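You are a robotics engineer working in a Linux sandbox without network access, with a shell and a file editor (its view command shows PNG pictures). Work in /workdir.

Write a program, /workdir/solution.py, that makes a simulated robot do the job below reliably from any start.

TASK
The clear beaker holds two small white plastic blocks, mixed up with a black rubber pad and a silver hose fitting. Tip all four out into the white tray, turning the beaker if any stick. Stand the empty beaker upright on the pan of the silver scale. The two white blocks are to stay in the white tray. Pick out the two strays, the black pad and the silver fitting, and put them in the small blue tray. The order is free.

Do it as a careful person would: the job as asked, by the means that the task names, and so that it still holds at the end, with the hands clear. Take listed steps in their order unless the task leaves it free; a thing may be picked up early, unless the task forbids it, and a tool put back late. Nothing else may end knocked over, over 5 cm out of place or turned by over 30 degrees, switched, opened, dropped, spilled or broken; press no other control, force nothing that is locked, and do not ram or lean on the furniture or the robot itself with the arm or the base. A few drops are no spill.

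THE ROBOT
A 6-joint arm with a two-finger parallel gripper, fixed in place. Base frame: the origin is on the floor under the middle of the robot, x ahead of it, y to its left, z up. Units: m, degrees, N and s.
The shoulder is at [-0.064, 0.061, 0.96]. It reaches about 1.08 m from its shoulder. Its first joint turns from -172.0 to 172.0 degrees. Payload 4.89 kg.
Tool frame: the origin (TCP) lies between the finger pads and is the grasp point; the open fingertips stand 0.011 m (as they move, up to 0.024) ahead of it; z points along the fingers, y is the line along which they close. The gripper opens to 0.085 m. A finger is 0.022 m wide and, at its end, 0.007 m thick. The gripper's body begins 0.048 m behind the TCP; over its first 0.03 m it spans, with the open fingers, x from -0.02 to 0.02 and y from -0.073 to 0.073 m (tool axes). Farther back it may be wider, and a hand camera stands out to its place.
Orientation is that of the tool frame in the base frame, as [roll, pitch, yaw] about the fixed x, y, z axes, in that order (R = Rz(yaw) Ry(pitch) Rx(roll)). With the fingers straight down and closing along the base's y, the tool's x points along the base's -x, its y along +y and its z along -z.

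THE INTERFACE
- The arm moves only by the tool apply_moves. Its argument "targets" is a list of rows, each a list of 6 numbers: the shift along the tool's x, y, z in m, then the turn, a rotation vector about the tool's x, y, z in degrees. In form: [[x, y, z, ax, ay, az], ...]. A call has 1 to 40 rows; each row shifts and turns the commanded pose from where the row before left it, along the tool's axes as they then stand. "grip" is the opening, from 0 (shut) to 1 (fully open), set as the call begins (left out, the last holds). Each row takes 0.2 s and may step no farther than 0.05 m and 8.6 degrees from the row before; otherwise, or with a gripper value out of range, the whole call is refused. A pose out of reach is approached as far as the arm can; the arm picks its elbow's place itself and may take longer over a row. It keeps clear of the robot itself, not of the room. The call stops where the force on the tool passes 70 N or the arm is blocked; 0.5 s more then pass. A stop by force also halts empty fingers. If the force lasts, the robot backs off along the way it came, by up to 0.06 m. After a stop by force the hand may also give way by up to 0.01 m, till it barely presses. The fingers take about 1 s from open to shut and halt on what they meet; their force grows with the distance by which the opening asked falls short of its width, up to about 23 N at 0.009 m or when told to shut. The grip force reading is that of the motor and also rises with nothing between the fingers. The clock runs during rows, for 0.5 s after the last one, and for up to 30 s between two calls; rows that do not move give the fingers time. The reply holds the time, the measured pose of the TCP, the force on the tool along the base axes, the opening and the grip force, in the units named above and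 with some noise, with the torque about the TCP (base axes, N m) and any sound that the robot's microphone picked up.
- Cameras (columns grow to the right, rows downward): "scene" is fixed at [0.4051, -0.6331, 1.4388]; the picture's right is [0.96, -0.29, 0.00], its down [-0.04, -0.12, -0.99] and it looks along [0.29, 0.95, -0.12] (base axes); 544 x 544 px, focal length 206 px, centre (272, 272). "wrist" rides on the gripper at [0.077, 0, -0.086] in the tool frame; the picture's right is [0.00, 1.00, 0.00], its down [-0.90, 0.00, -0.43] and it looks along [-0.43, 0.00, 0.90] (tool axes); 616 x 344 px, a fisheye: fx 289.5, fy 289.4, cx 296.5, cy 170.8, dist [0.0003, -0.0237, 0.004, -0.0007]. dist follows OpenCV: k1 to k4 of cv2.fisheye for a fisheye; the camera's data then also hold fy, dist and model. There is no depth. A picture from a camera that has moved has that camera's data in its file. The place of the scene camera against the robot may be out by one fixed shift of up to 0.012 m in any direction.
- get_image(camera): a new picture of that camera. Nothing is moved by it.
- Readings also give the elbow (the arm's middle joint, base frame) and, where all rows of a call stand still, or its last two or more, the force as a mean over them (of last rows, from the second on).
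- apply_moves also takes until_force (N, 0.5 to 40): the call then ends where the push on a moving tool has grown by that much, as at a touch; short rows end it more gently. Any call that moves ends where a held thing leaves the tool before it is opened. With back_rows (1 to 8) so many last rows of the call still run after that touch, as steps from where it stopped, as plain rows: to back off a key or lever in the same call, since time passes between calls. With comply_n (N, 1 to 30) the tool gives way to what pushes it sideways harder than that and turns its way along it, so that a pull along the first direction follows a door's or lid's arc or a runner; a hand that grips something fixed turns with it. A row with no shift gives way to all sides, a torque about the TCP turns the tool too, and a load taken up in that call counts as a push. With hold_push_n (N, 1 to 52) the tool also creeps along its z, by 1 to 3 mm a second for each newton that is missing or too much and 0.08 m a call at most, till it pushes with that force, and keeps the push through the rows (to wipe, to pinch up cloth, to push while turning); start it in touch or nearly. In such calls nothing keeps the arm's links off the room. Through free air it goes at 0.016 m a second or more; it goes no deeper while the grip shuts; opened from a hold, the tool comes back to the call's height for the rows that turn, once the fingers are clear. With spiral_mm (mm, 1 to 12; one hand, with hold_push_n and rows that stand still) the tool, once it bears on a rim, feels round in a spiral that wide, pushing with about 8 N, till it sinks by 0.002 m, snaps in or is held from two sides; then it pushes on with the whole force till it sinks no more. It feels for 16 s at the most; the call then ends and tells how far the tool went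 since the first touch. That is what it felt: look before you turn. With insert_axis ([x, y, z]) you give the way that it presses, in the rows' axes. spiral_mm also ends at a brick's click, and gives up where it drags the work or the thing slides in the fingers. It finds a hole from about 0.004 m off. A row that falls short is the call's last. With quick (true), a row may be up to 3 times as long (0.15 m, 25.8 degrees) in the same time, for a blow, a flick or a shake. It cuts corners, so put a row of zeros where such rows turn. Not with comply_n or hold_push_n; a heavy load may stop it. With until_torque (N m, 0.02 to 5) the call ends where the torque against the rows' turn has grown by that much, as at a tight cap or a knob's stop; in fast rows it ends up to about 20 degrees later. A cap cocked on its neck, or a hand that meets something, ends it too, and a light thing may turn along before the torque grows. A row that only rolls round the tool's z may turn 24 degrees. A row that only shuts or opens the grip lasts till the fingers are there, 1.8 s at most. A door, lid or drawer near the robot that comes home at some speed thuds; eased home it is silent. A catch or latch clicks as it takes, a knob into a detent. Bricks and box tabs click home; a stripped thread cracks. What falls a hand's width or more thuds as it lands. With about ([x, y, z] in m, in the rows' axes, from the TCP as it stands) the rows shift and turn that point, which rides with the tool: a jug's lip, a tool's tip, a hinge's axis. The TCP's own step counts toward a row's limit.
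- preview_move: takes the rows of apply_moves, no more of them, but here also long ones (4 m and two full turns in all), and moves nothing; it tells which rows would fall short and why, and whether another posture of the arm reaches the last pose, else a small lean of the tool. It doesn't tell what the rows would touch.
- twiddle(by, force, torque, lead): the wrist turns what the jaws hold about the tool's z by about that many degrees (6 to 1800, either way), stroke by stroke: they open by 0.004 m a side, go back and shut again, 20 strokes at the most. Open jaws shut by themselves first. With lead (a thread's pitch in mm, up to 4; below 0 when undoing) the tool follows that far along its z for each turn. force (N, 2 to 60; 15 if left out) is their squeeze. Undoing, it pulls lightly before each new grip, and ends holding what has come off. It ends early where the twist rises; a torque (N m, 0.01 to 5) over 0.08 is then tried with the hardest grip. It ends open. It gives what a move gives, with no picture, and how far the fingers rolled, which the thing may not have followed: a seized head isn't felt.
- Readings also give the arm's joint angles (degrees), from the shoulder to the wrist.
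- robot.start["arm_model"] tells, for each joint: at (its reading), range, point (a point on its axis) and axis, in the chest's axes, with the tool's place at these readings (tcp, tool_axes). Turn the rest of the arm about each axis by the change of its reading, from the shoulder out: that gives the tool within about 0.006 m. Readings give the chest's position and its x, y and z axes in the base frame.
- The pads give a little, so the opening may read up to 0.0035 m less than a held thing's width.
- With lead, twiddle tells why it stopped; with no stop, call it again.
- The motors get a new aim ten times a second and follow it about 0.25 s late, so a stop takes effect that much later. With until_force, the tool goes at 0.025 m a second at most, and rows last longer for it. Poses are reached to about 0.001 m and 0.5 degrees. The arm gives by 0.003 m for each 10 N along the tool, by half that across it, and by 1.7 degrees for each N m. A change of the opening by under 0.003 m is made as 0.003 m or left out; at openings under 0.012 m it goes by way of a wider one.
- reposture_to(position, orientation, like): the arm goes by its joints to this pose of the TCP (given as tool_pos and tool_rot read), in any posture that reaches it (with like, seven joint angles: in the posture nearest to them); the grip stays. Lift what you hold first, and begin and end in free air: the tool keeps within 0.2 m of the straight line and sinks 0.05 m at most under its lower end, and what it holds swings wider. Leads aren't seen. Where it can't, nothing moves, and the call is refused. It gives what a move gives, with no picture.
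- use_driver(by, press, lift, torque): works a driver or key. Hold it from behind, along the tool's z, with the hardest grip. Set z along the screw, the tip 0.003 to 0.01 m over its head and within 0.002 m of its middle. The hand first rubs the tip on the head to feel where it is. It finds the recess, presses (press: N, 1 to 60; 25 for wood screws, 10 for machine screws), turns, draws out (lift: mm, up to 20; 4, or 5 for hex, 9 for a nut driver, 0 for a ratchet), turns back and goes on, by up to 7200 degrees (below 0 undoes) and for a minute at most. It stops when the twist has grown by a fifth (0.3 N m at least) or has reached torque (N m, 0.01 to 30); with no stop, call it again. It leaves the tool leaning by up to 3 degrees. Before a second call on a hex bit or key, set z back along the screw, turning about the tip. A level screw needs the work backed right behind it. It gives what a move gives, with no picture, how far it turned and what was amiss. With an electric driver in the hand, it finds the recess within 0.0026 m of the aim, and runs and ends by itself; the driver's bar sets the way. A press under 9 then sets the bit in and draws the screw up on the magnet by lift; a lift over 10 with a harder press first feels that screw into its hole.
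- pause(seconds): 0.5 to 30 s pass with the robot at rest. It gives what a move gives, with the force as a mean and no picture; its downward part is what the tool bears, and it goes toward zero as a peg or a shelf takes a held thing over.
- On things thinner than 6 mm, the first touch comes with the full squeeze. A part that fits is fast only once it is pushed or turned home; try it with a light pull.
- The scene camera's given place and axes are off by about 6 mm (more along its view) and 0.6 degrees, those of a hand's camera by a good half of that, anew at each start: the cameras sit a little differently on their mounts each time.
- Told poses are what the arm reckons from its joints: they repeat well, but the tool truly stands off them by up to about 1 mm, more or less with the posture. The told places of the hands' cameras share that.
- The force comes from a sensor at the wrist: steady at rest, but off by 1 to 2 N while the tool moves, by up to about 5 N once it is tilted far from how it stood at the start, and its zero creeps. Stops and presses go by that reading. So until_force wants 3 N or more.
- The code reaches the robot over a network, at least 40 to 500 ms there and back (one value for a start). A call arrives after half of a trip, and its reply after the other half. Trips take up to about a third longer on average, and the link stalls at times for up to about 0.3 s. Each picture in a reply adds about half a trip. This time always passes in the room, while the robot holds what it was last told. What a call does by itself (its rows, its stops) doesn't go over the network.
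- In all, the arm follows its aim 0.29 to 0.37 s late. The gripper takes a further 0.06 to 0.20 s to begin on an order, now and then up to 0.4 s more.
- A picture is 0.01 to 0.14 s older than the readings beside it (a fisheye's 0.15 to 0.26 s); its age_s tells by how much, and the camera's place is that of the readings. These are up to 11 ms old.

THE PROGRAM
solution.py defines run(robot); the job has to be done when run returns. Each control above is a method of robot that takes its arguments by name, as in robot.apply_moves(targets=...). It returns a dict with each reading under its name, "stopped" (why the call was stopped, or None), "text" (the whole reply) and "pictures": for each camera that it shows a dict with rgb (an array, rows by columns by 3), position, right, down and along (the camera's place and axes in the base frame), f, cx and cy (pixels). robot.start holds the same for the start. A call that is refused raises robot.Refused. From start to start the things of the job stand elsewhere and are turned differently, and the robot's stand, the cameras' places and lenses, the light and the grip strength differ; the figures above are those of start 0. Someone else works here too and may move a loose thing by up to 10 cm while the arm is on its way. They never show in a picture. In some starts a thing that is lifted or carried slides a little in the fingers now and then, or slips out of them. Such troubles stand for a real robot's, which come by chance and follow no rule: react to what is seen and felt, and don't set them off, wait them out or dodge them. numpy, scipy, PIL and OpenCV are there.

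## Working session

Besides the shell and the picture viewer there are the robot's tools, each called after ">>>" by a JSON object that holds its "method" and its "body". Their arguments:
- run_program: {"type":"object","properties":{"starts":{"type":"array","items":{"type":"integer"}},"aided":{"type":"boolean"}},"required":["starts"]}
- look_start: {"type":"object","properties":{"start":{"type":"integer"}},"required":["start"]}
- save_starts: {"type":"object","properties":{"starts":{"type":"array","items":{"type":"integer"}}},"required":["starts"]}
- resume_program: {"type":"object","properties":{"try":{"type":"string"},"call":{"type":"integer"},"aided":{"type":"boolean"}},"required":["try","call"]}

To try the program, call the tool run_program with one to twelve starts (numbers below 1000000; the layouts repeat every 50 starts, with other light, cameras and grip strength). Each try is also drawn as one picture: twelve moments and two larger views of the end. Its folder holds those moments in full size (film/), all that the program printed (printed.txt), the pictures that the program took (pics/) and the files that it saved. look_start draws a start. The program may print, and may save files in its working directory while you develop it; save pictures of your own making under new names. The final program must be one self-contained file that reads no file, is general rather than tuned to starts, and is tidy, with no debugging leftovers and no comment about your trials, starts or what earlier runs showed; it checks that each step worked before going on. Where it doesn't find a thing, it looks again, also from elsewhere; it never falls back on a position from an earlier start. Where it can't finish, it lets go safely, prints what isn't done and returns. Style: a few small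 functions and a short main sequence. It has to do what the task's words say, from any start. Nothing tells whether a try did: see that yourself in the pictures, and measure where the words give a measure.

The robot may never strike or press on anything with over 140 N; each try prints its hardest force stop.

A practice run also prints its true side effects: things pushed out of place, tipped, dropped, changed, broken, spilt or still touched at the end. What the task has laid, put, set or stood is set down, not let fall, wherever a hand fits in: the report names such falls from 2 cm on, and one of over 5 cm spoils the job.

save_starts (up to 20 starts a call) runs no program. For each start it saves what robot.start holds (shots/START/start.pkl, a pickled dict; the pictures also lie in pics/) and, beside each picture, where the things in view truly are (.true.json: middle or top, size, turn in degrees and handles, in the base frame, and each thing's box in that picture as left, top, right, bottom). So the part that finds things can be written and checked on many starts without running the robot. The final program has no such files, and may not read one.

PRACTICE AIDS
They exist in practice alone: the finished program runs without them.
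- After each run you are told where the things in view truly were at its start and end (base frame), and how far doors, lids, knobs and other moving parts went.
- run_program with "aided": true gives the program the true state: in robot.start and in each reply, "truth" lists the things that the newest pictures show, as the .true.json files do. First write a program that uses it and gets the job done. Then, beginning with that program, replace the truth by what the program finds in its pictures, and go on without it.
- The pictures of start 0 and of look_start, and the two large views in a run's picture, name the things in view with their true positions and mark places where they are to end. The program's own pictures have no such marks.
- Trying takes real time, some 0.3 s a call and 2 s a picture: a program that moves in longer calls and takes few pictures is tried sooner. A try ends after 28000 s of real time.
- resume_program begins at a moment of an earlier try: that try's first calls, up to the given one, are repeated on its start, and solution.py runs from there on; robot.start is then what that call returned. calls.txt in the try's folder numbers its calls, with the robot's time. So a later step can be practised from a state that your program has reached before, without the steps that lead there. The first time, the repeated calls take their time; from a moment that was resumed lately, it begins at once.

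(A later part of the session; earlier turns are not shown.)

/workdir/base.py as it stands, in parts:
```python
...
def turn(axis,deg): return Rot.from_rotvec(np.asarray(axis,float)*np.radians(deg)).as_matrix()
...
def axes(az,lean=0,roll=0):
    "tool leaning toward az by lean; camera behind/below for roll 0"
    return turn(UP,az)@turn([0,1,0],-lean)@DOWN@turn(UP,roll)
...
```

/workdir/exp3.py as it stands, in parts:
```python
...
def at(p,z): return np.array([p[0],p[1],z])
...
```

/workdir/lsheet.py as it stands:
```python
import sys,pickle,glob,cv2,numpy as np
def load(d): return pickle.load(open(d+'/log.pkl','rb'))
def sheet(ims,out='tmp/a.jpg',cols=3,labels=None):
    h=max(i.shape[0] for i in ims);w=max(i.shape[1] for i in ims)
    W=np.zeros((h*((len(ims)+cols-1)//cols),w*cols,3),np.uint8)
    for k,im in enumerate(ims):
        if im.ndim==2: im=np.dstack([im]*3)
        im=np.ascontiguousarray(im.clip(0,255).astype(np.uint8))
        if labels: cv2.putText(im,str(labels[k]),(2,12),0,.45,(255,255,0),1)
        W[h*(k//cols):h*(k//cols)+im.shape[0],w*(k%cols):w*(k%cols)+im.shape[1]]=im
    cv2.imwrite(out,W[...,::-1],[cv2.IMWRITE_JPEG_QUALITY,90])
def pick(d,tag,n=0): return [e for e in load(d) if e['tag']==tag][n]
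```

View /workdir/tmp/a.jpg

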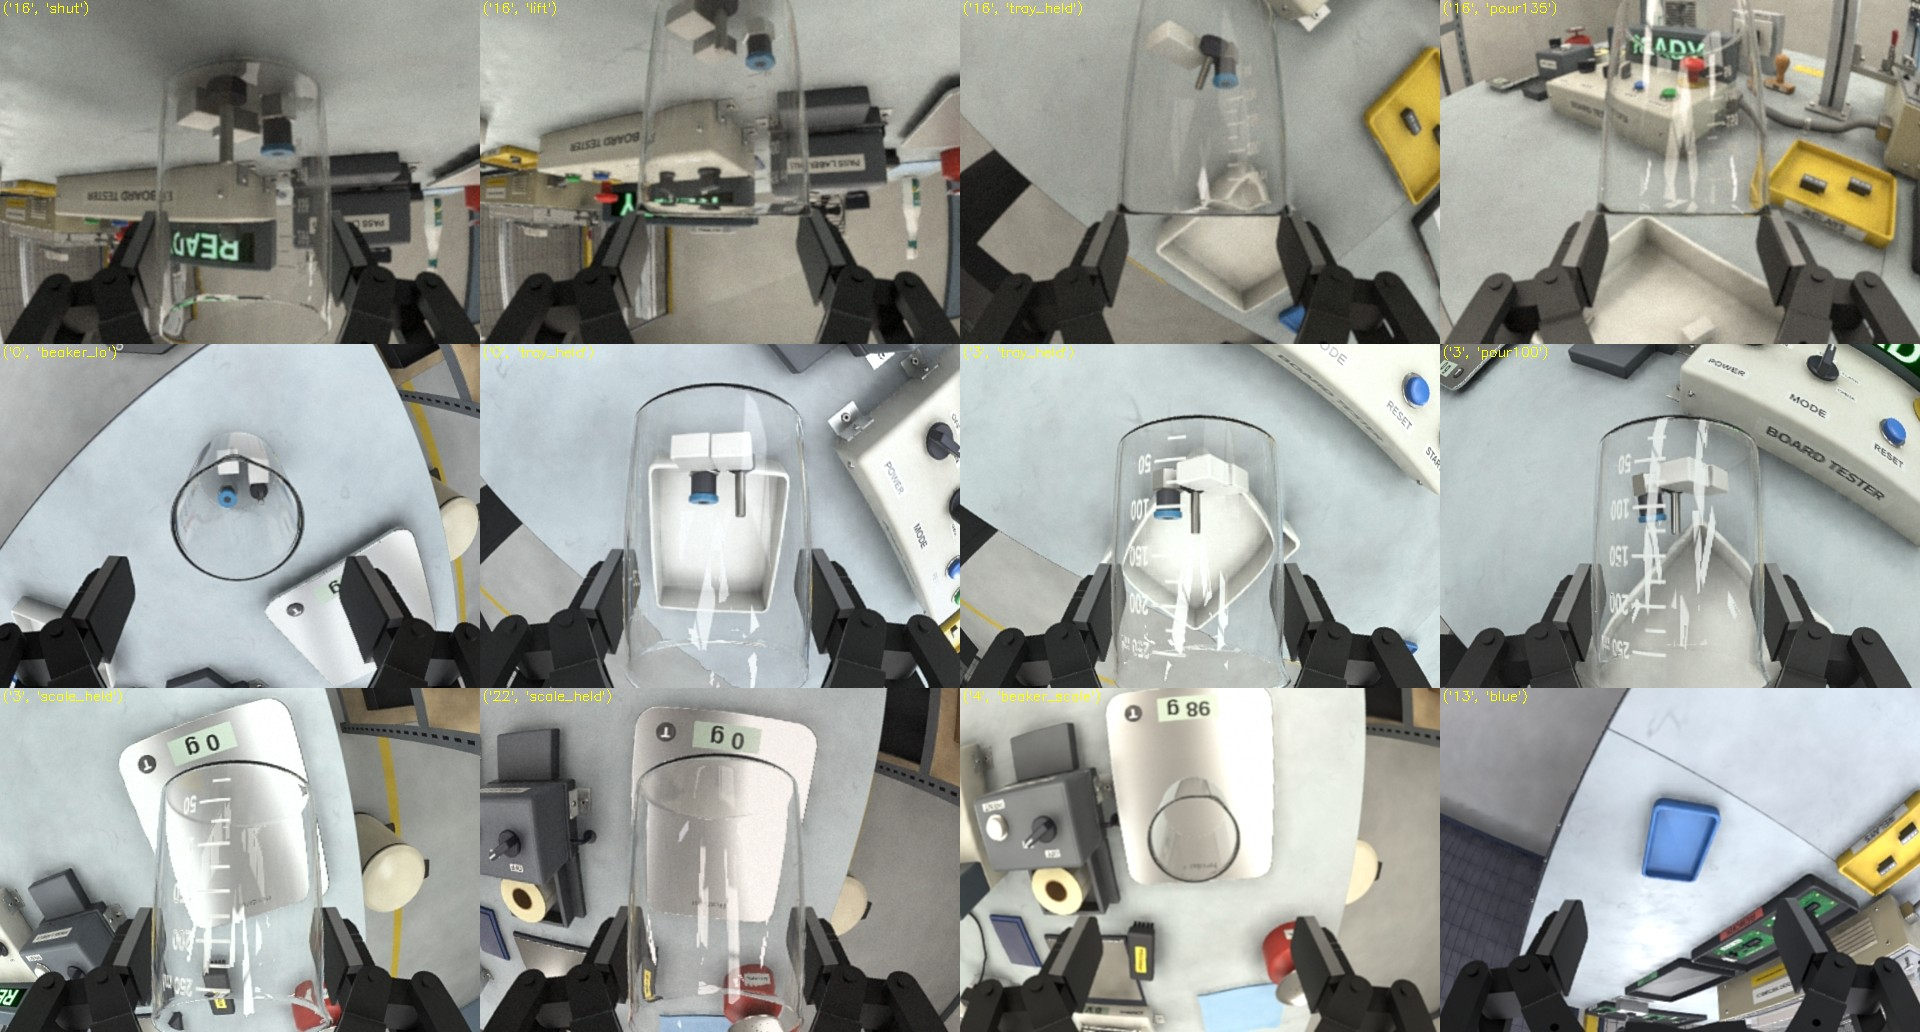

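View /workdir/tmp/b.jpg

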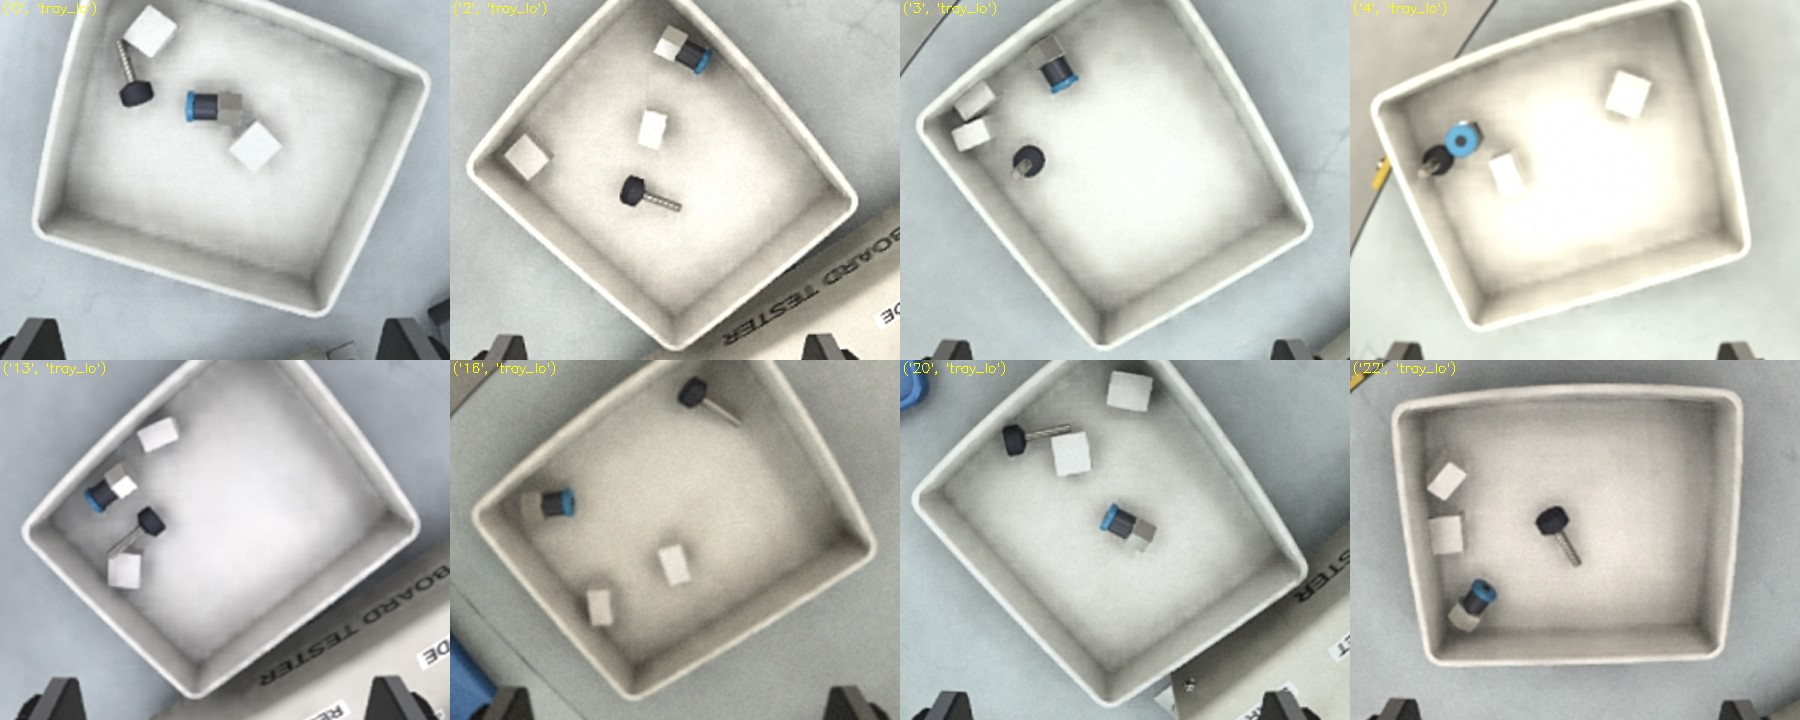

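```bash
cd /workdir
python3 -c "
from base import *
for s in range(0,40,3):
    d=pickle.load(open(f'shots/{s}/start.pkl','rb'));w=d['pictures']['wrist']
    R=Rot.from_euler('xyz',d['tool_rot'],degrees=True).as_matrix()
    print(s,R.T@(w['position']-d['tool_pos']),R.T@w['along'],R.T@w['right'],w['f'],w['fy'],w['cx'],w['cy'],w['dist'])
from lsheet import *
for e in load('runs/006_start3')[:16:3]:
    w=e['pic'];R=e['R'];print(e['tag'],R.T@(w['position']-e['p']),R.T@w['along'],w['age_s'])
ims=[]
for s in (0,1,3,4,5,11):
    im=pickle.load(open(f'shots/{s}/start.pkl','rb'))['pictures']['wrist']['rgb']
    ims.append((255*(im[180:,20:580]/255.)**.6))
sheet(ims,cols=3)
"
```

```text
0 [ 0.0769 -0.0003 -0.086 ] [-0.4298 -0.001   0.9029] [0.0001 1.     0.0011] 289.5 289.4 296.5 170.8 [ 0.0003 -0.0237  0.004  -0.0007]
3 [ 0.0767  0.0004 -0.0858] [-0.4293 -0.0003  0.9032] [-0.0003  1.      0.0002] 289.5 289.4 296.5 170.8 [ 0.0003 -0.0237  0.004  -0.0007]
6 [ 0.077   0.0003 -0.0859] [-0.4294  0.0013  0.9031] [ 0.0012  1.     -0.0009] 289.5 289.4 296.5 170.8 [ 0.0003 -0.0237  0.004  -0.0007]
9 [ 0.0765  0.0004 -0.0859] [-0.4309  0.0007  0.9024] [ 0.0004  1.     -0.0005] 289.5 289.4 296.5 170.8 [ 0.0003 -0.0237  0.004  -0.0007]
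12 [ 0.0769 -0.0002 -0.0861] [-0.431  -0.0015  0.9024] [-0.001   1.      0.0012] 289.5 289.4 296.5 170.8 [ 0.0003 -0.0237  0.004  -0.0007]
15 [ 0.0766 -0.0002 -0.0859] [-0.43    0.0007  0.9029] [-0.0008  1.     -0.001 ] 289.5 289.4 296.5 170.8 [ 0.0003 -0.0237  0.004  -0.0007]
18 [ 0.0765  0.0002 -0.0859] [-0.4316 -0.0004  0.9021] [0.0004 1.     0.0006] 289.5 289.4 296.5 170.8 [ 0.0003 -0.0237  0.004  -0.0007]
21 [ 0.0771  0.0002 -0.0857] [-0.4303  0.0005  0.9027] [ 0.0008  1.     -0.0002] 289.5 289.4 296.5 170.8 [ 0.0003 -0.0237  0.004  -0.0007]
24 [ 0.0767  0.0002 -0.0859] [-0.4305 -0.0007  0.9026] [0.0005 1.     0.001 ] 289.5 289.4 296.5 170.8 [ 0.0003 -0.0237  0.004  -0.0007]
27 [ 0.0766  0.0002 -0.0858] [-0.4292 -0.      0.9033] [0.0002 1.     0.0002] 289.5 289.4 296.5 170.8 [ 0.0003 -0.0237  0.004  -0.0007]
30 [ 0.077   0.0001 -0.0856] [-0.4302  0.0004  0.9027] [ 0.0005  1.     -0.0003] 289.5 289.4 296.5 170.8 [ 0.0003 -0.0237  0.004  -0.0007]
33 [ 0.0769 -0.0003 -0.0859] [-0.4312  0.0009  0.9022] [ 0.0015  1.     -0.0003] 289.5 289.4 296.5 170.8 [ 0.0003 -0.0237  0.004  -0.0007]
36 [ 0.0763  0.0002 -0.086 ] [-0.4296  0.0005  0.903 ] [-0.0002  1.     -0.0006] 289.5 289.4 296.5 170.8 [ 0.0003 -0.0237  0.004  -0.0007]
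39 [ 0.0767 -0.0002 -0.0858] [-0.4305 -0.0001  0.9026] [-0.0014  1.     -0.0006] 289.5 289.4 296.5 170.8 [ 0.0003 -0.0237  0.004  -0.0007]
start [ 0.0767  0.0004 -0.0858] [-0.4293 -0.0003  0.9032] 0.226
fan [ 0.0764  0.0003 -0.0861] [-0.4302 -0.0025  0.9027] 0.209
fan [ 0.0769  0.0007 -0.0859] [-0.4301 -0.0036  0.9028] 0.209
beaker_lo [ 0.0767  0.0002 -0.0858] [-0.4305 -0.0029  0.9025] 0.233
lift [ 0.0772  0.0002 -0.0861] [-0.4302  0.      0.9027] 0.228
pour135 [ 0.0765  0.0003 -0.0856] [-0.4319 -0.0009  0.9019] 0.211
```

View /workdir/tmp/a.jpg

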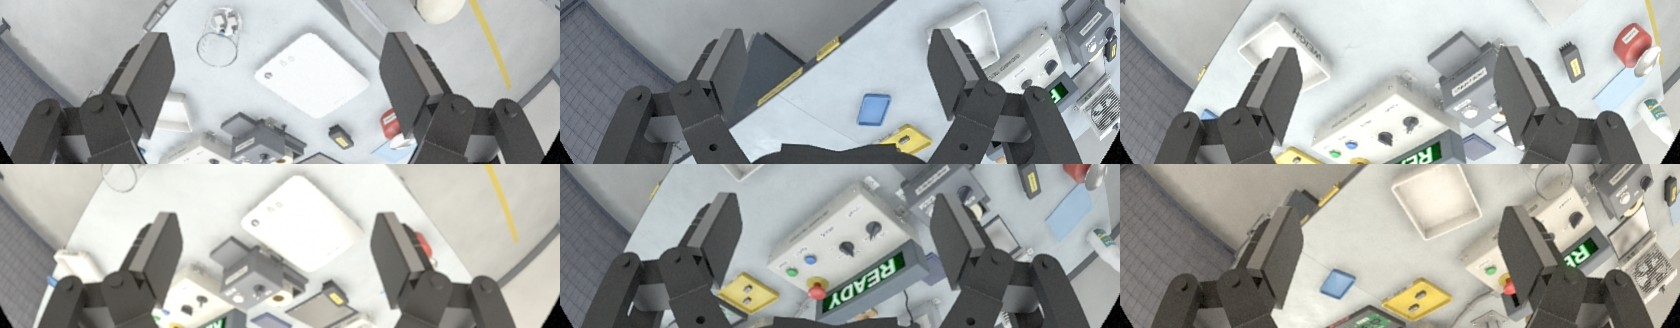

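```bash
cd /workdir
cat > see.py <<'E'
import numpy as np, cv2
from scipy import ndimage, optimize
from collections import namedtuple
BENCH=.8
def smooth(a,s): return cv2.GaussianBlur(a,(0,0),s)
def finger_marks(pics):
    "where the open fingers stand in the picture: mask and inner tip corners"
    light=np.max([p['rgb'].mean(2) for p in pics],0).astype(np.float32)
    light=smooth(light,.7)
    level=np.median(light[150:190,150:450])
    dark=light<.55*level
    lab,_=ndimage.label(ndimage.binary_opening(dark,iterations=2))
    mask=np.isin(lab,np.unique(np.r_[lab[-1],lab[0,[0,-1]]]))&(lab>0)
    mask=ndimage.binary_fill_holes(mask)
    return light,mask
E
python3 -c "
from see import *
from lsheet import *
ims=[]
for s in '0 2 3 4 13 16 20 22'.split():
    L=[e['pic'] for e in load('runs/006_start'+s) if e['tag'] in('fan','start')]
    light,mask=finger_marks(L)
    ims.append(np.dstack([light,light,light*(1-.0*mask)+60*mask])[170:,:])
    print(s,np.median(light[150:190,150:450]),light[225:260,165:180].mean())
sheet(ims,cols=3)
sheet([e['pic']['rgb'] for e in load('runs/006_start4') if e['tag'] in('fan',)][:6],'tmp/b.jpg')
"
```

```text
0 222.94315 56.506668
2 223.57239 119.9032
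3 251.86298 137.22792
4 248.02698 149.3197
13 215.92575 74.207825
16 192.00961 93.06289
20 197.80185 88.911385
22 206.53986 117.23994
```

View /workdir/tmp/a.jpg

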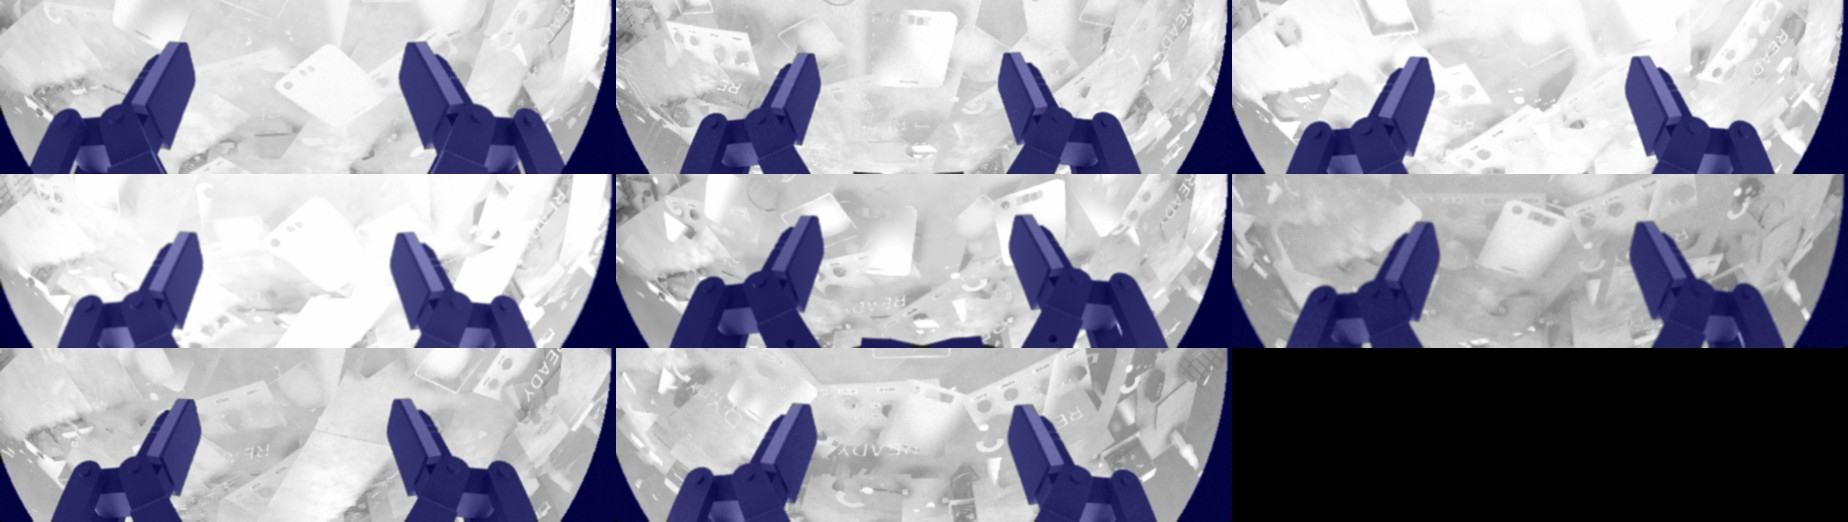

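View /workdir/tmp/b.jpg

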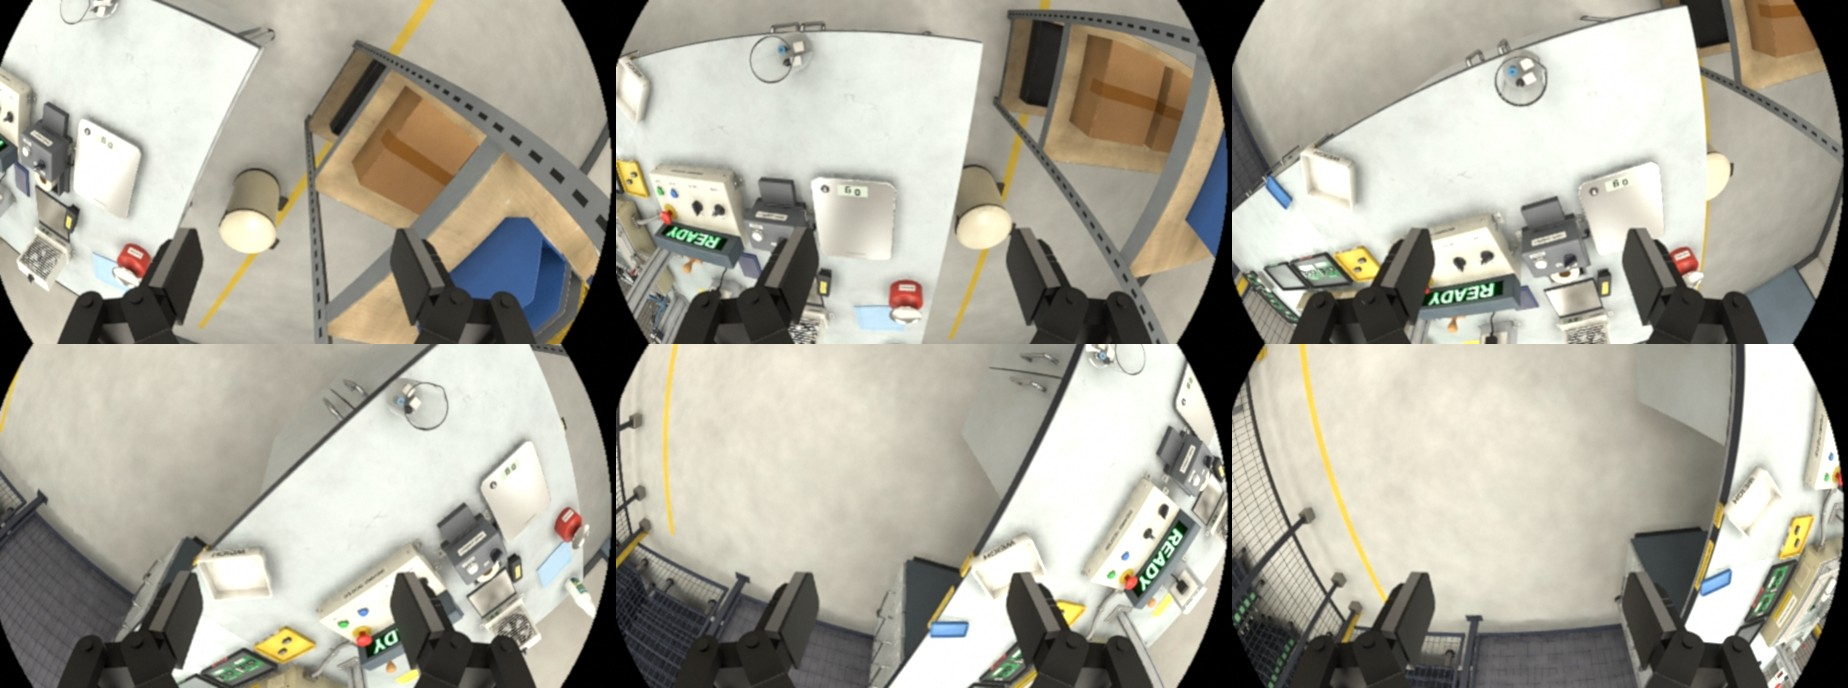

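```bash
cd /workdir; cat > see.py <<'E'
import numpy as np, cv2
from scipy import ndimage, optimize
from collections import namedtuple
BENCH=.8
TIP=np.array([.011,.0425,.011])

def smooth(image,sigma): return cv2.GaussianBlur(image,(0,0),sigma)

class View:
    """A wrist picture that can be laid flat on a level plane."""
    def __init__(self,pic,shift=np.zeros(3),clear=None):
        self.pic=pic
        self.rgb=pic['rgb'].astype(np.float32)
        self.axes=np.array([pic['right'],pic['down'],pic['along']])
        self.origin=np.array(pic['position'])+shift@self.axes
        self.clear=np.ones(self.rgb.shape[:2],np.float32) if clear is None else clear.astype(np.float32)
    def pixels(self,points):
        x,y,z=np.moveaxis((points-self.origin)@self.axes.T,-1,0)
        r=np.hypot(x,y)+1e-9
        t=np.arctan2(r,z)
        s=t*np.polyval([*self.pic['dist'][::-1],1],np.minimum(t,1.5)**2)/r
        return (self.pic['cx']+self.pic['f']*s*x).astype(np.float32),(self.pic['cy']+self.pic['fy']*s*y).astype(np.float32)
    def flat(self,points):
        u,v=self.pixels(points)
        return cv2.remap(self.rgb,u,v,cv2.INTER_CUBIC,borderMode=cv2.BORDER_REPLICATE).clip(0,255),cv2.remap(self.clear,u,v,cv2.INTER_LINEAR)>.99

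def grid(centre,half,cell,z):
    steps=np.arange(-round(half/cell),round(half/cell)+1)*cell
    x,y=np.meshgrid(centre[0]+steps,centre[1]+steps)
    return np.dstack([x,y,np.full_like(x,z)])

def fingers(pics):
    light=smooth(np.max([p['rgb'].mean(2) for p in pics],0).astype(np.float32),.7)
    dark=ndimage.binary_opening(light<.6*np.median(light[150:190,150:450]),iterations=2)
    labels=ndimage.label(dark)[0]
    mask=ndimage.binary_fill_holes(dark&np.isin(labels,labels[-1]))
    mid=round(pics[0]['cx']);corners=[]
    for side in(-1,1):
        cols=mid+side*np.arange(60,140)
        top=np.argmax(mask[:,cols].sum(1)>=8)
        across=cols[mask[top+1,cols]][2:-2]
        row=top-5+edge(light[top-5:top+6,across].mean(1))
        rows=np.arange(top+4,top+22)
        inner=[]
        for r in rows:
            k=np.argmax(mask[r,cols])
            inner.append(cols[k-4]+side*edge(light[r,cols[k-4:k+5]]))
        corners.append((np.polyval(np.polyfit(rows,inner,1),row),row))
    return mask,np.array(corners)

def edge(profile):
    fall=np.maximum(-np.diff(profile),0)**2
    return np.average(np.arange(len(fall))+.5,weights=fall)

def mount_shift(pic,p,R,corners,tip=TIP):
    tips=p+(tip*[[1,-1,1],[1,1,1]])@R.T
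    def miss(s): return (np.transpose(View(pic,s).pixels(tips))-corners).ravel()
    return optimize.least_squares(miss,np.zeros(3),diff_step=None,jac=lambda s:np.transpose([(miss(s+d)-miss(s-d))/2e-4 for d in 1e-4*np.eye(3)])).x

def outline(length,width,radius,x=0,y=0,spacing=.002):
    """points (complex) and their normals round a rectangle with rounded corners"""
    a,b=length/2-radius,width/2-radius
    pts,nrm=[],[]
    for k,c in enumerate([a+1j*b,-a+1j*b,-a-1j*b,a-1j*b]):
        n=np.exp(.5j*np.pi*(k+np.linspace(0,1,int(1.57*radius/spacing)+1,endpoint=False)))
        side=2*(b if k%2 else a)
        along=np.arange(0,side,spacing)
        out=1j**(k+1)
        pts+=[c+radius*n,c+radius*out+1j*out*along];nrm+=[n,np.full(len(along),out)]
    return np.concatenate(pts)+x+1j*y,np.concatenate(nrm)

def lines(rgb,cell,width,sign):
    g=smooth(np.log(rgb.mean(2)+20),max(1,width/cell))
    s=max(1,width/cell)**2
    xx,yy,xy=[cv2.Sobel(g,-1,*o)/4*s for o in((2,0),(0,2),(1,1))]
    t=-sign*(xx-yy+2j*xy)
    strength=np.maximum(0,-sign*(xx+yy)+abs(t))/2
    return t/(abs(t)+1e-6)*strength/(strength+.015)
def edges(img,cell,soft):
    g=smooth(img,max(.8,.001/cell))
    d=(cv2.Sobel(g,-1,1,0)+1j*cv2.Sobel(g,-1,0,1))/8
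    return d*d/(abs(d)**2+soft**2)
def blueness(rgb): 
    return (rgb[...,2]-rgb[...,0])/(rgb[...,2]+rgb[...,0]+30)
Shape=namedtuple('Shape','name z outlines turns feature')
SHAPES={
 'beaker':Shape('beaker',.894,[(.069,.069,.0345)],[0],lambda rgb,cell:lines(rgb,cell,.001,-1)),
 'white':Shape('white',.835,[(.136,.116,.008)],range(0,180,4),lambda rgb,cell:lines(rgb,cell,.0015,1)),
 'blue':Shape('blue',.812,[(.06,.1,.008)],range(0,180,6),lambda rgb,cell:edges(blueness(rgb),cell,.03)),
 'scale':Shape('scale',.818,[(.17,.22,.02),(.018,.018,.009,.055,-.086),(.06,.026,.001,-.005,-.086)],range(0,360,3),lambda rgb,cell:edges(np.log(rgb.mean(2)+20),cell,.02)),
}
def evidence(views,shape,points,cell):
    total,weights=0,1e-9
    for v in views:
        rgb,clear=v.flat(points)
        w=ndimage.minimum_filter(clear,5)/np.sum((points-v.origin)**2,-1)**3
        total,weights=total+w*shape.feature(rgb,cell),weights+w
    return (total/weights).astype(np.complex64),weights>1e-6
def match(views,shape,centre,half,cell,want_map=False):
    parts=[outline(*o) for o in shape.outlines]
    pts,nrm=[np.concatenate(k) for k in zip(*parts)]
    n=int(abs(pts).max()/cell)+2
    points=grid(centre,half+n*cell,cell,shape.z)
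    ev,seen=evidence(views,shape,points,cell)
    best=np.full(ev.shape,-1.,np.float32);turn=np.zeros(ev.shape)
    re,im=smooth(ev.real,.7),smooth(ev.imag,.7)
    for a in shape.turns:
        e=np.exp(1j*np.radians(a));q=pts*e/cell
        k=np.zeros((2*n+1,2*n+1),np.complex64)
        np.add.at(k,(np.round(q.imag).astype(int)+n,np.round(q.real).astype(int)+n),(nrm*e)**2/len(pts))
        s=cv2.filter2D(re,-1,k.real.copy(),borderType=0)+cv2.filter2D(im,-1,k.imag.copy(),borderType=0)
        turn[s>best]=a;best=np.maximum(best,s)
    best[np.hypot(*(points[...,:2]-centre[:2]).transpose(2,0,1))>half]=-1
    i=np.unravel_index(best.argmax(),best.shape)
    def score(x):
        e=np.exp(1j*np.radians(x[2]));q=pts*e/cell+x[0]+1j*x[1]
        return np.mean((ndimage.map_coordinates(ev,[q.imag,q.real],order=1)*np.conj(nrm*e)**2).real)
    x0=np.array([i[1],i[0],turn[i]],float)
    x=optimize.minimize(lambda x:-score(x),x0,method='Nelder-Mead',options=dict(initial_simplex=[x0,*(x0+np.eye(3))],xatol=.03,fatol=1e-4)).x
    out=(points[0,0]+[x[0]*cell,x[1]*cell,0],x[2],score(x))
    return (*out,best,points,ev) if want_map else out
E
cat > t_survey.py <<'E'
from see import *
from lsheet import *
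import time,sys
np.set_printoptions(precision=1,suppress=True,linewidth=150)
NAMES={'beaker':'lab beaker','white':'weighing tray','blue':'spacer tray','scale':'bench scale pan'}
def truth(L,k):
    for e in L:
        for t in e['truth']:
            if t['name']==NAMES[k]:
                p=np.array(t.get('centre',t.get('top')))
                if k=='scale': p[:2]-=.017*np.array([-np.sin(np.radians(t['yaw'])),np.cos(np.radians(t['yaw']))])
                return p,t['yaw']
def calib(L):
    fan=[e for e in L if e['tag'] in('fan','start')]
    mask,c=fingers([e['pic'] for e in fan])
    e=fan[0];w=e['pic']
    A=np.array([w['right'],w['down'],w['along']])
    R=A.T@np.array([[0,1,0],[-.9027,0,-.4302],[-.4302,0,.9027]]);p=w['position']-R@[.0768,0,-.0859]
    return mount_shift(w,p,R,c),~ndimage.binary_dilation(mask,iterations=3),c
if __name__=='__main__':
  for d in sys.argv[1:]:
    L=load(d);sh,clear,c=calib(L)
    views=[View(e['pic'],sh,clear) for e in L if e['tag']=='fan']
    o=f'{d[-7:]} {sh*1000} ';t0=time.time()
    for k,shape in SHAPES.items():
        p,yaw,s,best,points,ev=match(views,shape,np.array([.4,0]),.95,.003,True)
        T,ty=truth(L,k)
        far=np.hypot(*(points[...,:2]-T[:2]).transpose(2,0,1))>.04
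        i=np.unravel_index(np.where(far,best,-1).argmax(),best.shape)
        o+=f'| {k} e{np.linalg.norm(p[:2]-T[:2])*1000:.0f} s{s:.2f}/{best[~far].max():.2f} f{best[far].max():.2f} '
    print(o,round(time.time()-t0))
E
python3 t_survey.py runs/006_start*
```

```text
_start0 [-0.1  1.9  9.9] | beaker e5 s0.62/0.45 f0.40 | white e8 s0.63/0.49 f0.40 | blue e12 s0.78/0.72 f0.41 | scale e10 s0.57/0.54 f0.44  11
start13 [-1.6  0.5 -3.2] | beaker e779 s0.51/0.44 f0.45 | white e1365 s0.41/0.38 f0.39 | blue e12 s0.66/0.62 f0.34 | scale e6 s0.61/0.57 f0.43  10
start16 [-2.6 -1.6  1.2] | beaker e3 s0.70/0.51 f0.43 | white e2 s0.77/0.64 f0.35 | blue e5 s0.80/0.74 f0.46 | scale e5 s0.66/0.64 f0.46  11
_start2 [ 1.9 -5.4 -8. ] | beaker e4 s0.58/0.48 f0.37 | white e1356 s0.45/0.39 f0.41 | blue e5 s0.68/0.63 f0.37 | scale e5 s0.56/0.51 f0.44  12
start20 [ 1.4 -3.5 -1.5] | beaker e3 s0.47/0.37 f0.31 | white e6 s0.50/0.43 f0.35 | blue e7 s0.73/0.68 f0.41 | scale e6 s0.52/0.49 f0.45  11
start22 [ 0.3 -5.1  2.2] | beaker e3 s0.66/0.48 f0.47 | white e3 s0.72/0.56 f0.37 | blue e10 s0.76/0.71 f0.42 | scale e3 s0.65/0.60 f0.42  9
_start3 [-0.4 -5.3  2.1] | beaker e4 s0.71/0.50 f0.42 | white e4 s0.69/0.53 f0.40 | blue e11 s0.74/0.67 f0.43 | scale e4 s0.56/0.50 f0.49  11
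_start4 [ 0.1 -6.4 -0.4] | beaker e3 s0.60/0.48 f0.37 | white e4 s0.52/0.43 f0.37 | blue e6 s0.64/0.59 f0.39 | scale e5 s0.58/0.53 f0.45  12
```

```bash
cd /workdir; cat > t2.py <<'E'
from t_survey import *
ims=[]
for d,k in (('13','white'),('2','white'),('13','beaker')):
    L=load('runs/006_start'+d);sh,clear,c=calib(L)
    views=[View(e['pic'],sh,clear) for e in L if e['tag']=='fan']
    shape=SHAPES[k]
    p,yaw,s,best,points,ev=match(views,shape,np.array([.4,0]),.95,.003,True)
    tot=0;W=1e-9
    for v in views:
        rgb,cl=v.flat(points);w=(cl/np.sum((points-v.origin)**2,-1)**3)[...,None];tot=tot+w*rgb;W=W+w
    im=np.ascontiguousarray(tot/W).astype(np.uint8)
    q=((p-points[0,0])/.003)[:2].astype(int);cv2.circle(im,tuple(q),30,(255,0,0),1)
    ims.append(im[30:-30,80:-20]);ims.append(abs(ev)[30:-30,80:-20]*255)
sheet([ims[0],ims[1],ims[4],ims[5]],cols=4)
E
python3 t2.py
```

```text
(no output)
```

View /workdir/tmp/a.jpg

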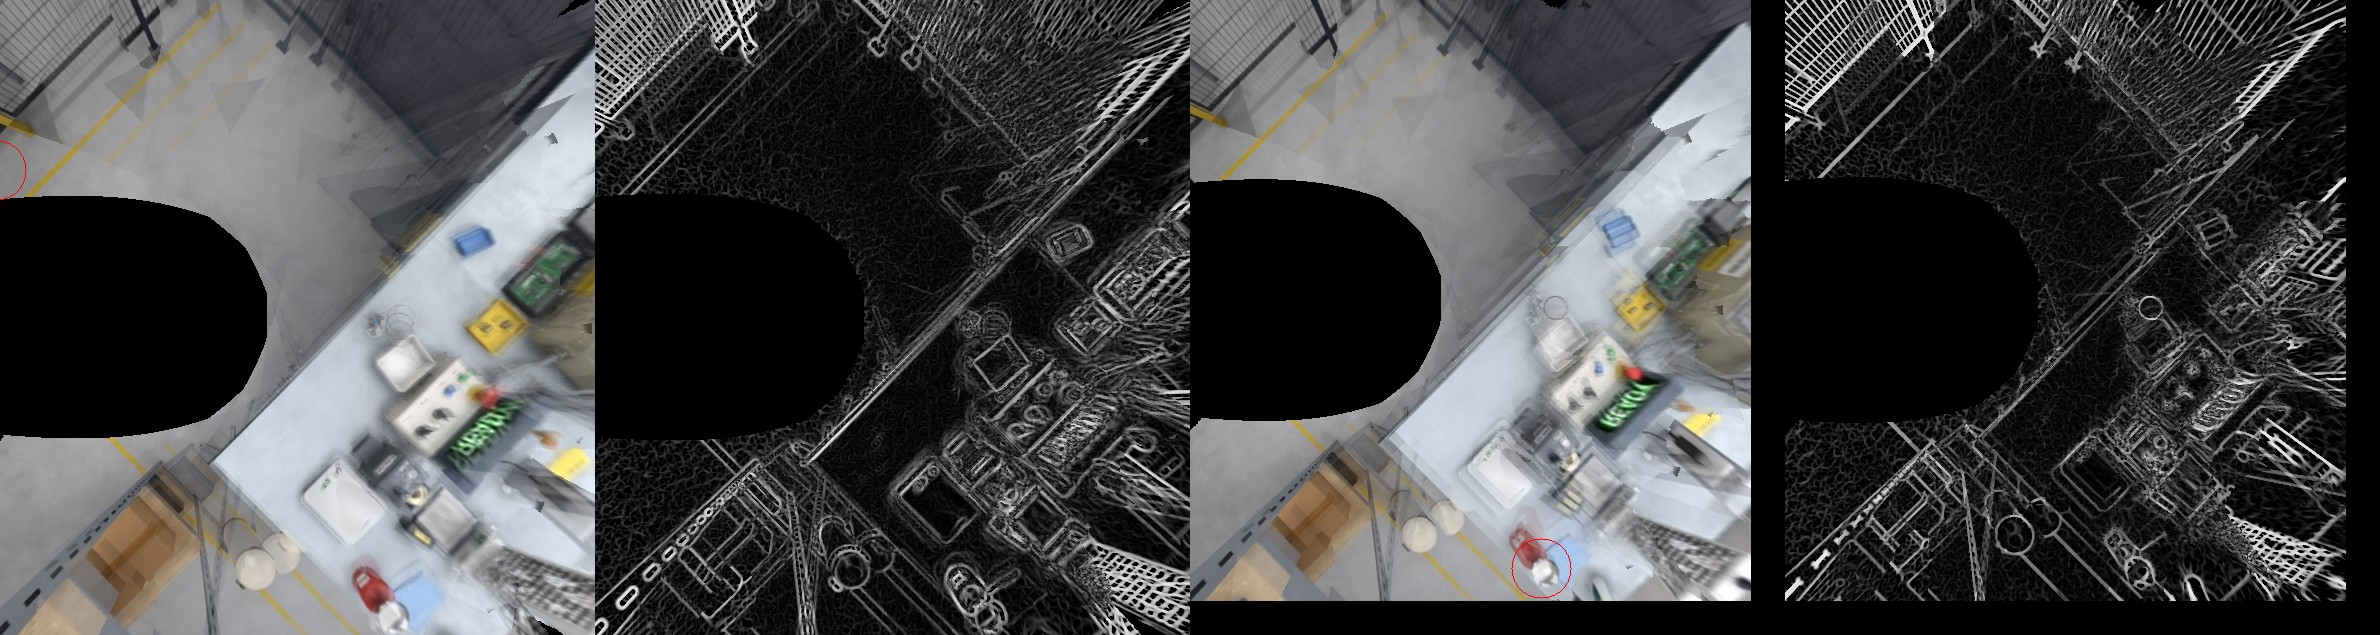

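```bash
cd /workdir; python3 - <<'E'
s=open('see.py').read()
a=s.index('def lines(');
s=s[:a]+'''
def disc(radius):
    n=2*int(round(radius))+1
    return cv2.getStructuringElement(cv2.MORPH_ELLIPSE,(n,n))
def brightness(rgb): return np.log(rgb.mean(2)+20)
def lines(image,cell,width):
    """Thin bright lines, as strength times their doubled normal."""
    image=smooth(image,max(.5,.15*width/cell))
    thin=cv2.morphologyEx(image,cv2.MORPH_TOPHAT,disc(max(2,width/cell)))
    thin=smooth(thin,max(.8,.3*width/cell))
    xx,yy,xy=[cv2.Sobel(thin,-1,*o) for o in((2,0),(0,2),(1,1))]
    t=yy-xx-2j*xy
    return t/(abs(t)+1e-6)*thin**2/(thin**2+.03**2)*(xx+yy<0)
def edges(img,cell,soft):
    g=smooth(img,max(.8,.001/cell))
    d=(cv2.Sobel(g,-1,1,0)+1j*cv2.Sobel(g,-1,0,1))/8
    return d*d/(abs(d)**2+soft**2)
def blueness(rgb): 
    return (rgb[...,2]-rgb[...,0])/(rgb[...,2]+rgb[...,0]+30)
def pale(rgb): return (rgb.min(2)>70)&(np.ptp(rgb,axis=2)<.3*rgb.max(2))
Shape=namedtuple('Shape','name z outlines turns feature body')
SHAPES={
 'beaker':Shape('beaker',.894,[(.069,.069,.0345)],[0],lambda rgb,cell:lines(-brightness(rgb),cell,.004),pale),
 'white':Shape('white',.835,[(.136,.116,.008)],range(0,180,4),lambda rgb,cell:lines(brightness(rgb),cell,.005),pale),
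 'blue':Shape('blue',.812,[(.06,.1,.008)],range(0,180,6),lambda rgb,cell:edges(blueness(rgb),cell,.02),lambda rgb:(blueness(rgb)>.18)&(rgb[...,2]>100)),
 'scale':Shape('scale',.818,[(.17,.22,.02),(.018,.018,.009,.055,-.086),(.06,.026,.001,-.005,-.086)],range(0,360,3),lambda rgb,cell:edges(brightness(rgb),cell,.02),pale),
}
def evidence(views,shape,points,cell):
    marks,body,weights=0,0,1e-9
    for v in views:
        rgb,clear=v.flat(points)
        w=ndimage.minimum_filter(clear,5)/np.sum((points-v.origin)**2,-1)**6
        marks,body,weights=marks+w*shape.feature(rgb,cell),body+w*shape.body(rgb),weights+w
    return (marks/weights).astype(np.complex64),(body/weights).astype(np.float32)
def match(views,shape,centre,half,cell,want_map=False):
    parts=[outline(*o) for o in shape.outlines]
    pts,nrm=[np.concatenate(k) for k in zip(*parts)]
    n=int(abs(pts).max()/cell)+2
    points=grid(centre,half+n*cell,cell,shape.z)
    ev,body=evidence(views,shape,points,cell)
    inner=disc(min(shape.outlines[0][:2])/2/cell).astype(np.float32)
    body=cv2.filter2D(body,-1,inner/inner.sum())
    best=np.full(ev.shape,-1.,np.float32);turn=np.zeros(ev.shape)
    re,im=smooth(ev.real,.7),smooth(ev.imag,.7)
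    for a in shape.turns:
        e=np.exp(1j*np.radians(a));q=pts*e/cell
        k=np.zeros((2*n+1,2*n+1),np.complex64)
        np.add.at(k,(np.round(q.imag).astype(int)+n,np.round(q.real).astype(int)+n),(nrm*e)**2/len(pts))
        s=cv2.filter2D(re,-1,k.real.copy(),borderType=0)+cv2.filter2D(im,-1,k.imag.copy(),borderType=0)
        turn[s>best]=a;best=np.maximum(best,s)
    best*=np.minimum(1,body/.75)
    best[np.hypot(*(points[...,:2]-centre[:2]).transpose(2,0,1))>half]=-1
    peaks=np.argwhere(best==ndimage.maximum_filter(best,int(.03/cell)))
    peaks=peaks[np.argsort(-best[tuple(peaks.T)])[:6]]
    def support(x):
        e=np.exp(1j*np.radians(x[2]));q=pts*e/cell+x[0]+1j*x[1]
        return (ndimage.map_coordinates(ev,[q.imag,q.real],order=1)*np.conj(nrm*e)**2).real
    out=[]
    for i,j in peaks:
        x0=np.array([j,i,turn[i,j]],float)
        x=optimize.minimize(lambda x:-support(x).mean(),x0,method='Nelder-Mead',options=dict(initial_simplex=[x0,*(x0+np.eye(3))],xatol=.03,fatol=1e-4)).x
        sec=np.sort([k.mean() for k in np.array_split(support(x),8)])
        out.append((points[0,0]+[x[0]*cell,x[1]*cell,0],x[2],sec[:5].mean()*min(1,body[i,j]/.75)))
    return sorted(out,key=lambda o:-o[2])
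'''
open('see.py','w').write(s)
s=open('t_survey.py').read()
a=s.index("        p,yaw,s,best")
s=s[:a]+'''        c=match(views,shape,np.array([.06,0]),1.12,.003)
        T,ty=truth(L,k)
        e=[np.linalg.norm(x[0][:2]-T[:2]) for x in c]
        good=[(x[2],d) for x,d in zip(c,e) if d<.03]+[(0,0)];bad=[x for x,d in zip(c,e) if d>=.03]
        o+=f'| {k} e{good[0][1]*1000:.0f} s{good[0][0]:.2f} f{bad[0][2]:.2f} r{np.hypot(bad[0][0][0]-.06,bad[0][0][1]):.2f} '
    print(o,round(time.time()-t0))
'''
open('t_survey.py','w').write(s)
E
python3 t_survey.py runs/006_start*
cat > t_close.py <<'E'
from t_survey import *
for d in sys.argv[1:]:
    L=load(d);sh,clear,c=calib(L);print(d[-7:],sh*1000)
    for tags,k in ((('beaker_hi','beaker_lo','beaker_scale'),'beaker'),(('tray_hi','tray_lo'),'white'),(('blue',),'blue'),(('beaker_scale',),'scale')):
        o='   '+k
        for e in L:
            if e['tag'] in tags:
                T,ty=truth([e],k)
                c=match([View(e['pic'],sh,clear)],SHAPES[k],T,.11,.001)
                err=e['R'].T@np.r_[c[0][0][:2]-T[:2],0]
                o+=f" | {err[:2]*1000} {(c[0][1]-ty+90)%180-90 if k!='beaker' else 0:.0f} s{c[0][2]:.2f} f{c[1][2]:.2f}"
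        print(o)
E
python3 t_close.py runs/006_start*
```

```text
_start0 [-0.1  1.9  9.9] | beaker e5 s0.61 f0.36 r0.83 | white e9 s0.37 f0.09 r0.91 | blue e12 s0.83 f0.11 r1.07 | scale e10 s0.42 f0.35 r1.06  19
start13 [-1.6  0.5 -3.2] | beaker e6 s0.66 f0.29 r0.85 | white e9 s0.27 f0.06 r0.96 | blue e12 s0.69 f0.12 r1.11 | scale e7 s0.52 f0.33 r1.12  19
start16 [-2.6 -1.6  1.2] | beaker e3 s0.72 f0.11 r0.82 | white e2 s0.67 f0.15 r1.02 | blue e5 s0.87 f0.00 r0.75 | scale e5 s0.53 f0.37 r1.04  20
_start2 [ 1.9 -5.4 -8. ] | beaker e4 s0.52 f0.31 r1.03 | white e5 s0.32 f0.20 r0.89 | blue e5 s0.74 f0.01 r1.11 | scale e5 s0.40 f0.35 r0.86  16
start20 [ 1.4 -3.5 -1.5] | beaker e4 s0.30 f0.26 r0.84 | white e7 s0.31 f0.23 r0.94 | blue e7 s0.82 f0.09 r1.05 | scale e6 s0.41 f0.35 r1.02  19
start22 [ 0.3 -5.1  2.2] | beaker e4 s0.67 f0.28 r0.81 | white e2 s0.61 f0.15 r1.02 | blue e9 s0.81 f0.01 r0.79 | scale e3 s0.55 f0.39 r0.83  19
_start3 [-0.4 -5.3  2.1] | beaker e4 s0.68 f0.35 r0.81 | white e4 s0.40 f0.15 r0.90 | blue e11 s0.78 f0.09 r0.90 | scale e4 s0.40 f0.36 r1.09  18
_start4 [ 0.1 -6.4 -0.4] | beaker e3 s0.58 f0.27 r0.83 | white e0 s0.00 f0.09 r0.90 | blue e6 s0.73 f0.09 r1.00 | scale e5 s0.44 f0.36 r1.08  21
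_start0 [-0.1  1.9  9.9]
   beaker | [ 1.7 -0.6] 0 s0.90 f0.04 | [2.  0.2] 0 s0.84 f0.05 | [-7.  -0.4] 0 s0.22 f0.08
   white | [ 3.2 -0. ] -0 s0.95 f0.01 | [3. 0.] -0 s0.69 f0.01 | [ 2.7 -0.8] 0 s0.62 f0.13
   blue | [ 2.7 -0.3] -0 s0.92 f0.00 | [ 2.9 -0.5] -0 s0.93 f-0.00
   scale | [ 9.8 -1.8] 0 s0.13 f0.12
start13 [-1.6  0.5 -3.2]
   beaker | [ 1.7 -2.3] 0 s0.83 f0.05 | [ 2.2 -1.6] 0 s0.84 f0.07 | [-0.2 -3.1] 0 s0.27 f0.04
   white | [ 1.7 -2.1] -1 s0.97 f0.02 | [ 1.1 -0.7] -0 s0.76 f0.04 | [ 1.5 -0.9] -1 s0.72 f0.02
   blue | [ 0.8 -1.5] -1 s0.74 f0.00 | [ 0.3 -1.4] -0 s0.74 f0.00
   scale | [ 3.8 -2.1] 1 s0.23 f0.17
start16 [-2.6 -1.6  1.2]
   beaker | [2.6 0.7] 0 s0.83 f0.08 | [2.9 0.3] 0 s0.82 f0.06 | [-0.1  1.3] 0 s0.18 f0.04
   white | [ 1.1 -0.4] -0 s0.97 f0.27 | [ 1.  -0.1] -0 s0.77 f0.29 | [1.8 1.1] -0 s0.71 f0.27
   blue | [1.8 0.4] -0 s0.91 f0.00 | [1.7 0.5] -0 s0.92 f0.00
   scale | [ 4.3 -2.5] 0 s0.25 f0.12
_start2 [ 1.9 -5.4 -8. ]
   beaker | [ 2.3 -2. ] 0 s0.90 f0.09 | [ 1.6 -1.4] 0 s0.90 f0.06 | [-9.7 -2.7] 0 s0.18 f0.05
   white | [ 2.7 -1.1] -0 s0.97 f0.03 | [ 2.3 -0.5] -0 s0.83 f0.02 | [ 2.7 -0.4] -0 s0.81 f0.01
   blue | [ 2.4 -0.6] 0 s0.91 f0.00 | [ 2.4 -0.3] 0 s0.91 f0.00
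   scale | [ 3.3 -2.6] 0 s0.26 f0.15
start20 [ 1.4 -3.5 -1.5]
   beaker | [ 1.1 -0.2] 0 s0.81 f0.03 | [2.1 0.9] 0 s0.82 f0.03 | [-9.   2.3] 0 s0.16 f0.06
   white | [ 1.  -2.8] -0 s0.97 f0.03 | [ 1.5 -1.5] -0 s0.77 f0.04 | [ 1. -0.] -0 s0.78 f0.04
   blue | [ 1.7 -2.8] 0 s0.92 f0.00 | [ 1.9 -1.6] -0 s0.91 f-0.00
   scale | [ 5.  -2.2] -0 s0.28 f0.17
start22 [ 0.3 -5.1  2.2]
   beaker | [2.8 0.8] 0 s0.82 f0.07 | [ 2.7 -0.1] 0 s0.86 f0.03 | [-0.5  1.2] 0 s0.17 f0.05
   white | [1. 1.] -1 s0.96 f0.01 | [1.3 0.9] -1 s0.96 f0.01 | [2.3 1.6] -1 s0.69 f0.06
   blue | [2.  0.1] -1 s0.92 f0.00 | [ 2.3 -0.5] -0 s0.92 f0.00
   scale | [ 2.5 -0.2] -0 s0.30 f0.14
_start3 [-0.4 -5.3  2.1]
   beaker | [ 2.2 -1.4] 0 s0.86 f0.01 | [ 1.2 -1.4] 0 s0.89 f0.02 | [-7.3 -1.9] 0 s0.21 f0.03
   white | [ 2.4 -0.2] 0 s0.96 f0.08 | [ 2.4 -0.3] 0 s0.75 f0.01 | [ 1.9 -0.2] 0 s0.79 f0.00
   blue | [6.  0.5] 0 s0.81 f0.00 | [ 1.6 -1.2] 0 s0.73 f0.00
   scale | [4.1 0.9] 1 s0.21 f0.19
_start4 [ 0.1 -6.4 -0.4]
   beaker | [ 1.5 -2.1] 0 s0.91 f0.01 | [ 0.6 -0.8] 0 s0.84 f0.04 | [-9.6 -1.2] 0 s0.23 f0.03
   white | [2.8 0.3] 0 s0.95 f0.00 | [3.2 0.2] 0 s0.81 f0.00 | [ 2.7 -1.2] 0 s0.65 f0.02
   blue | [ 5.5 -0.3] -0 s0.71 f0.02 | [1.4 0. ] -0 s0.65 f0.00
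   scale | [3.  1.7] 0 s0.21 f0.16
```

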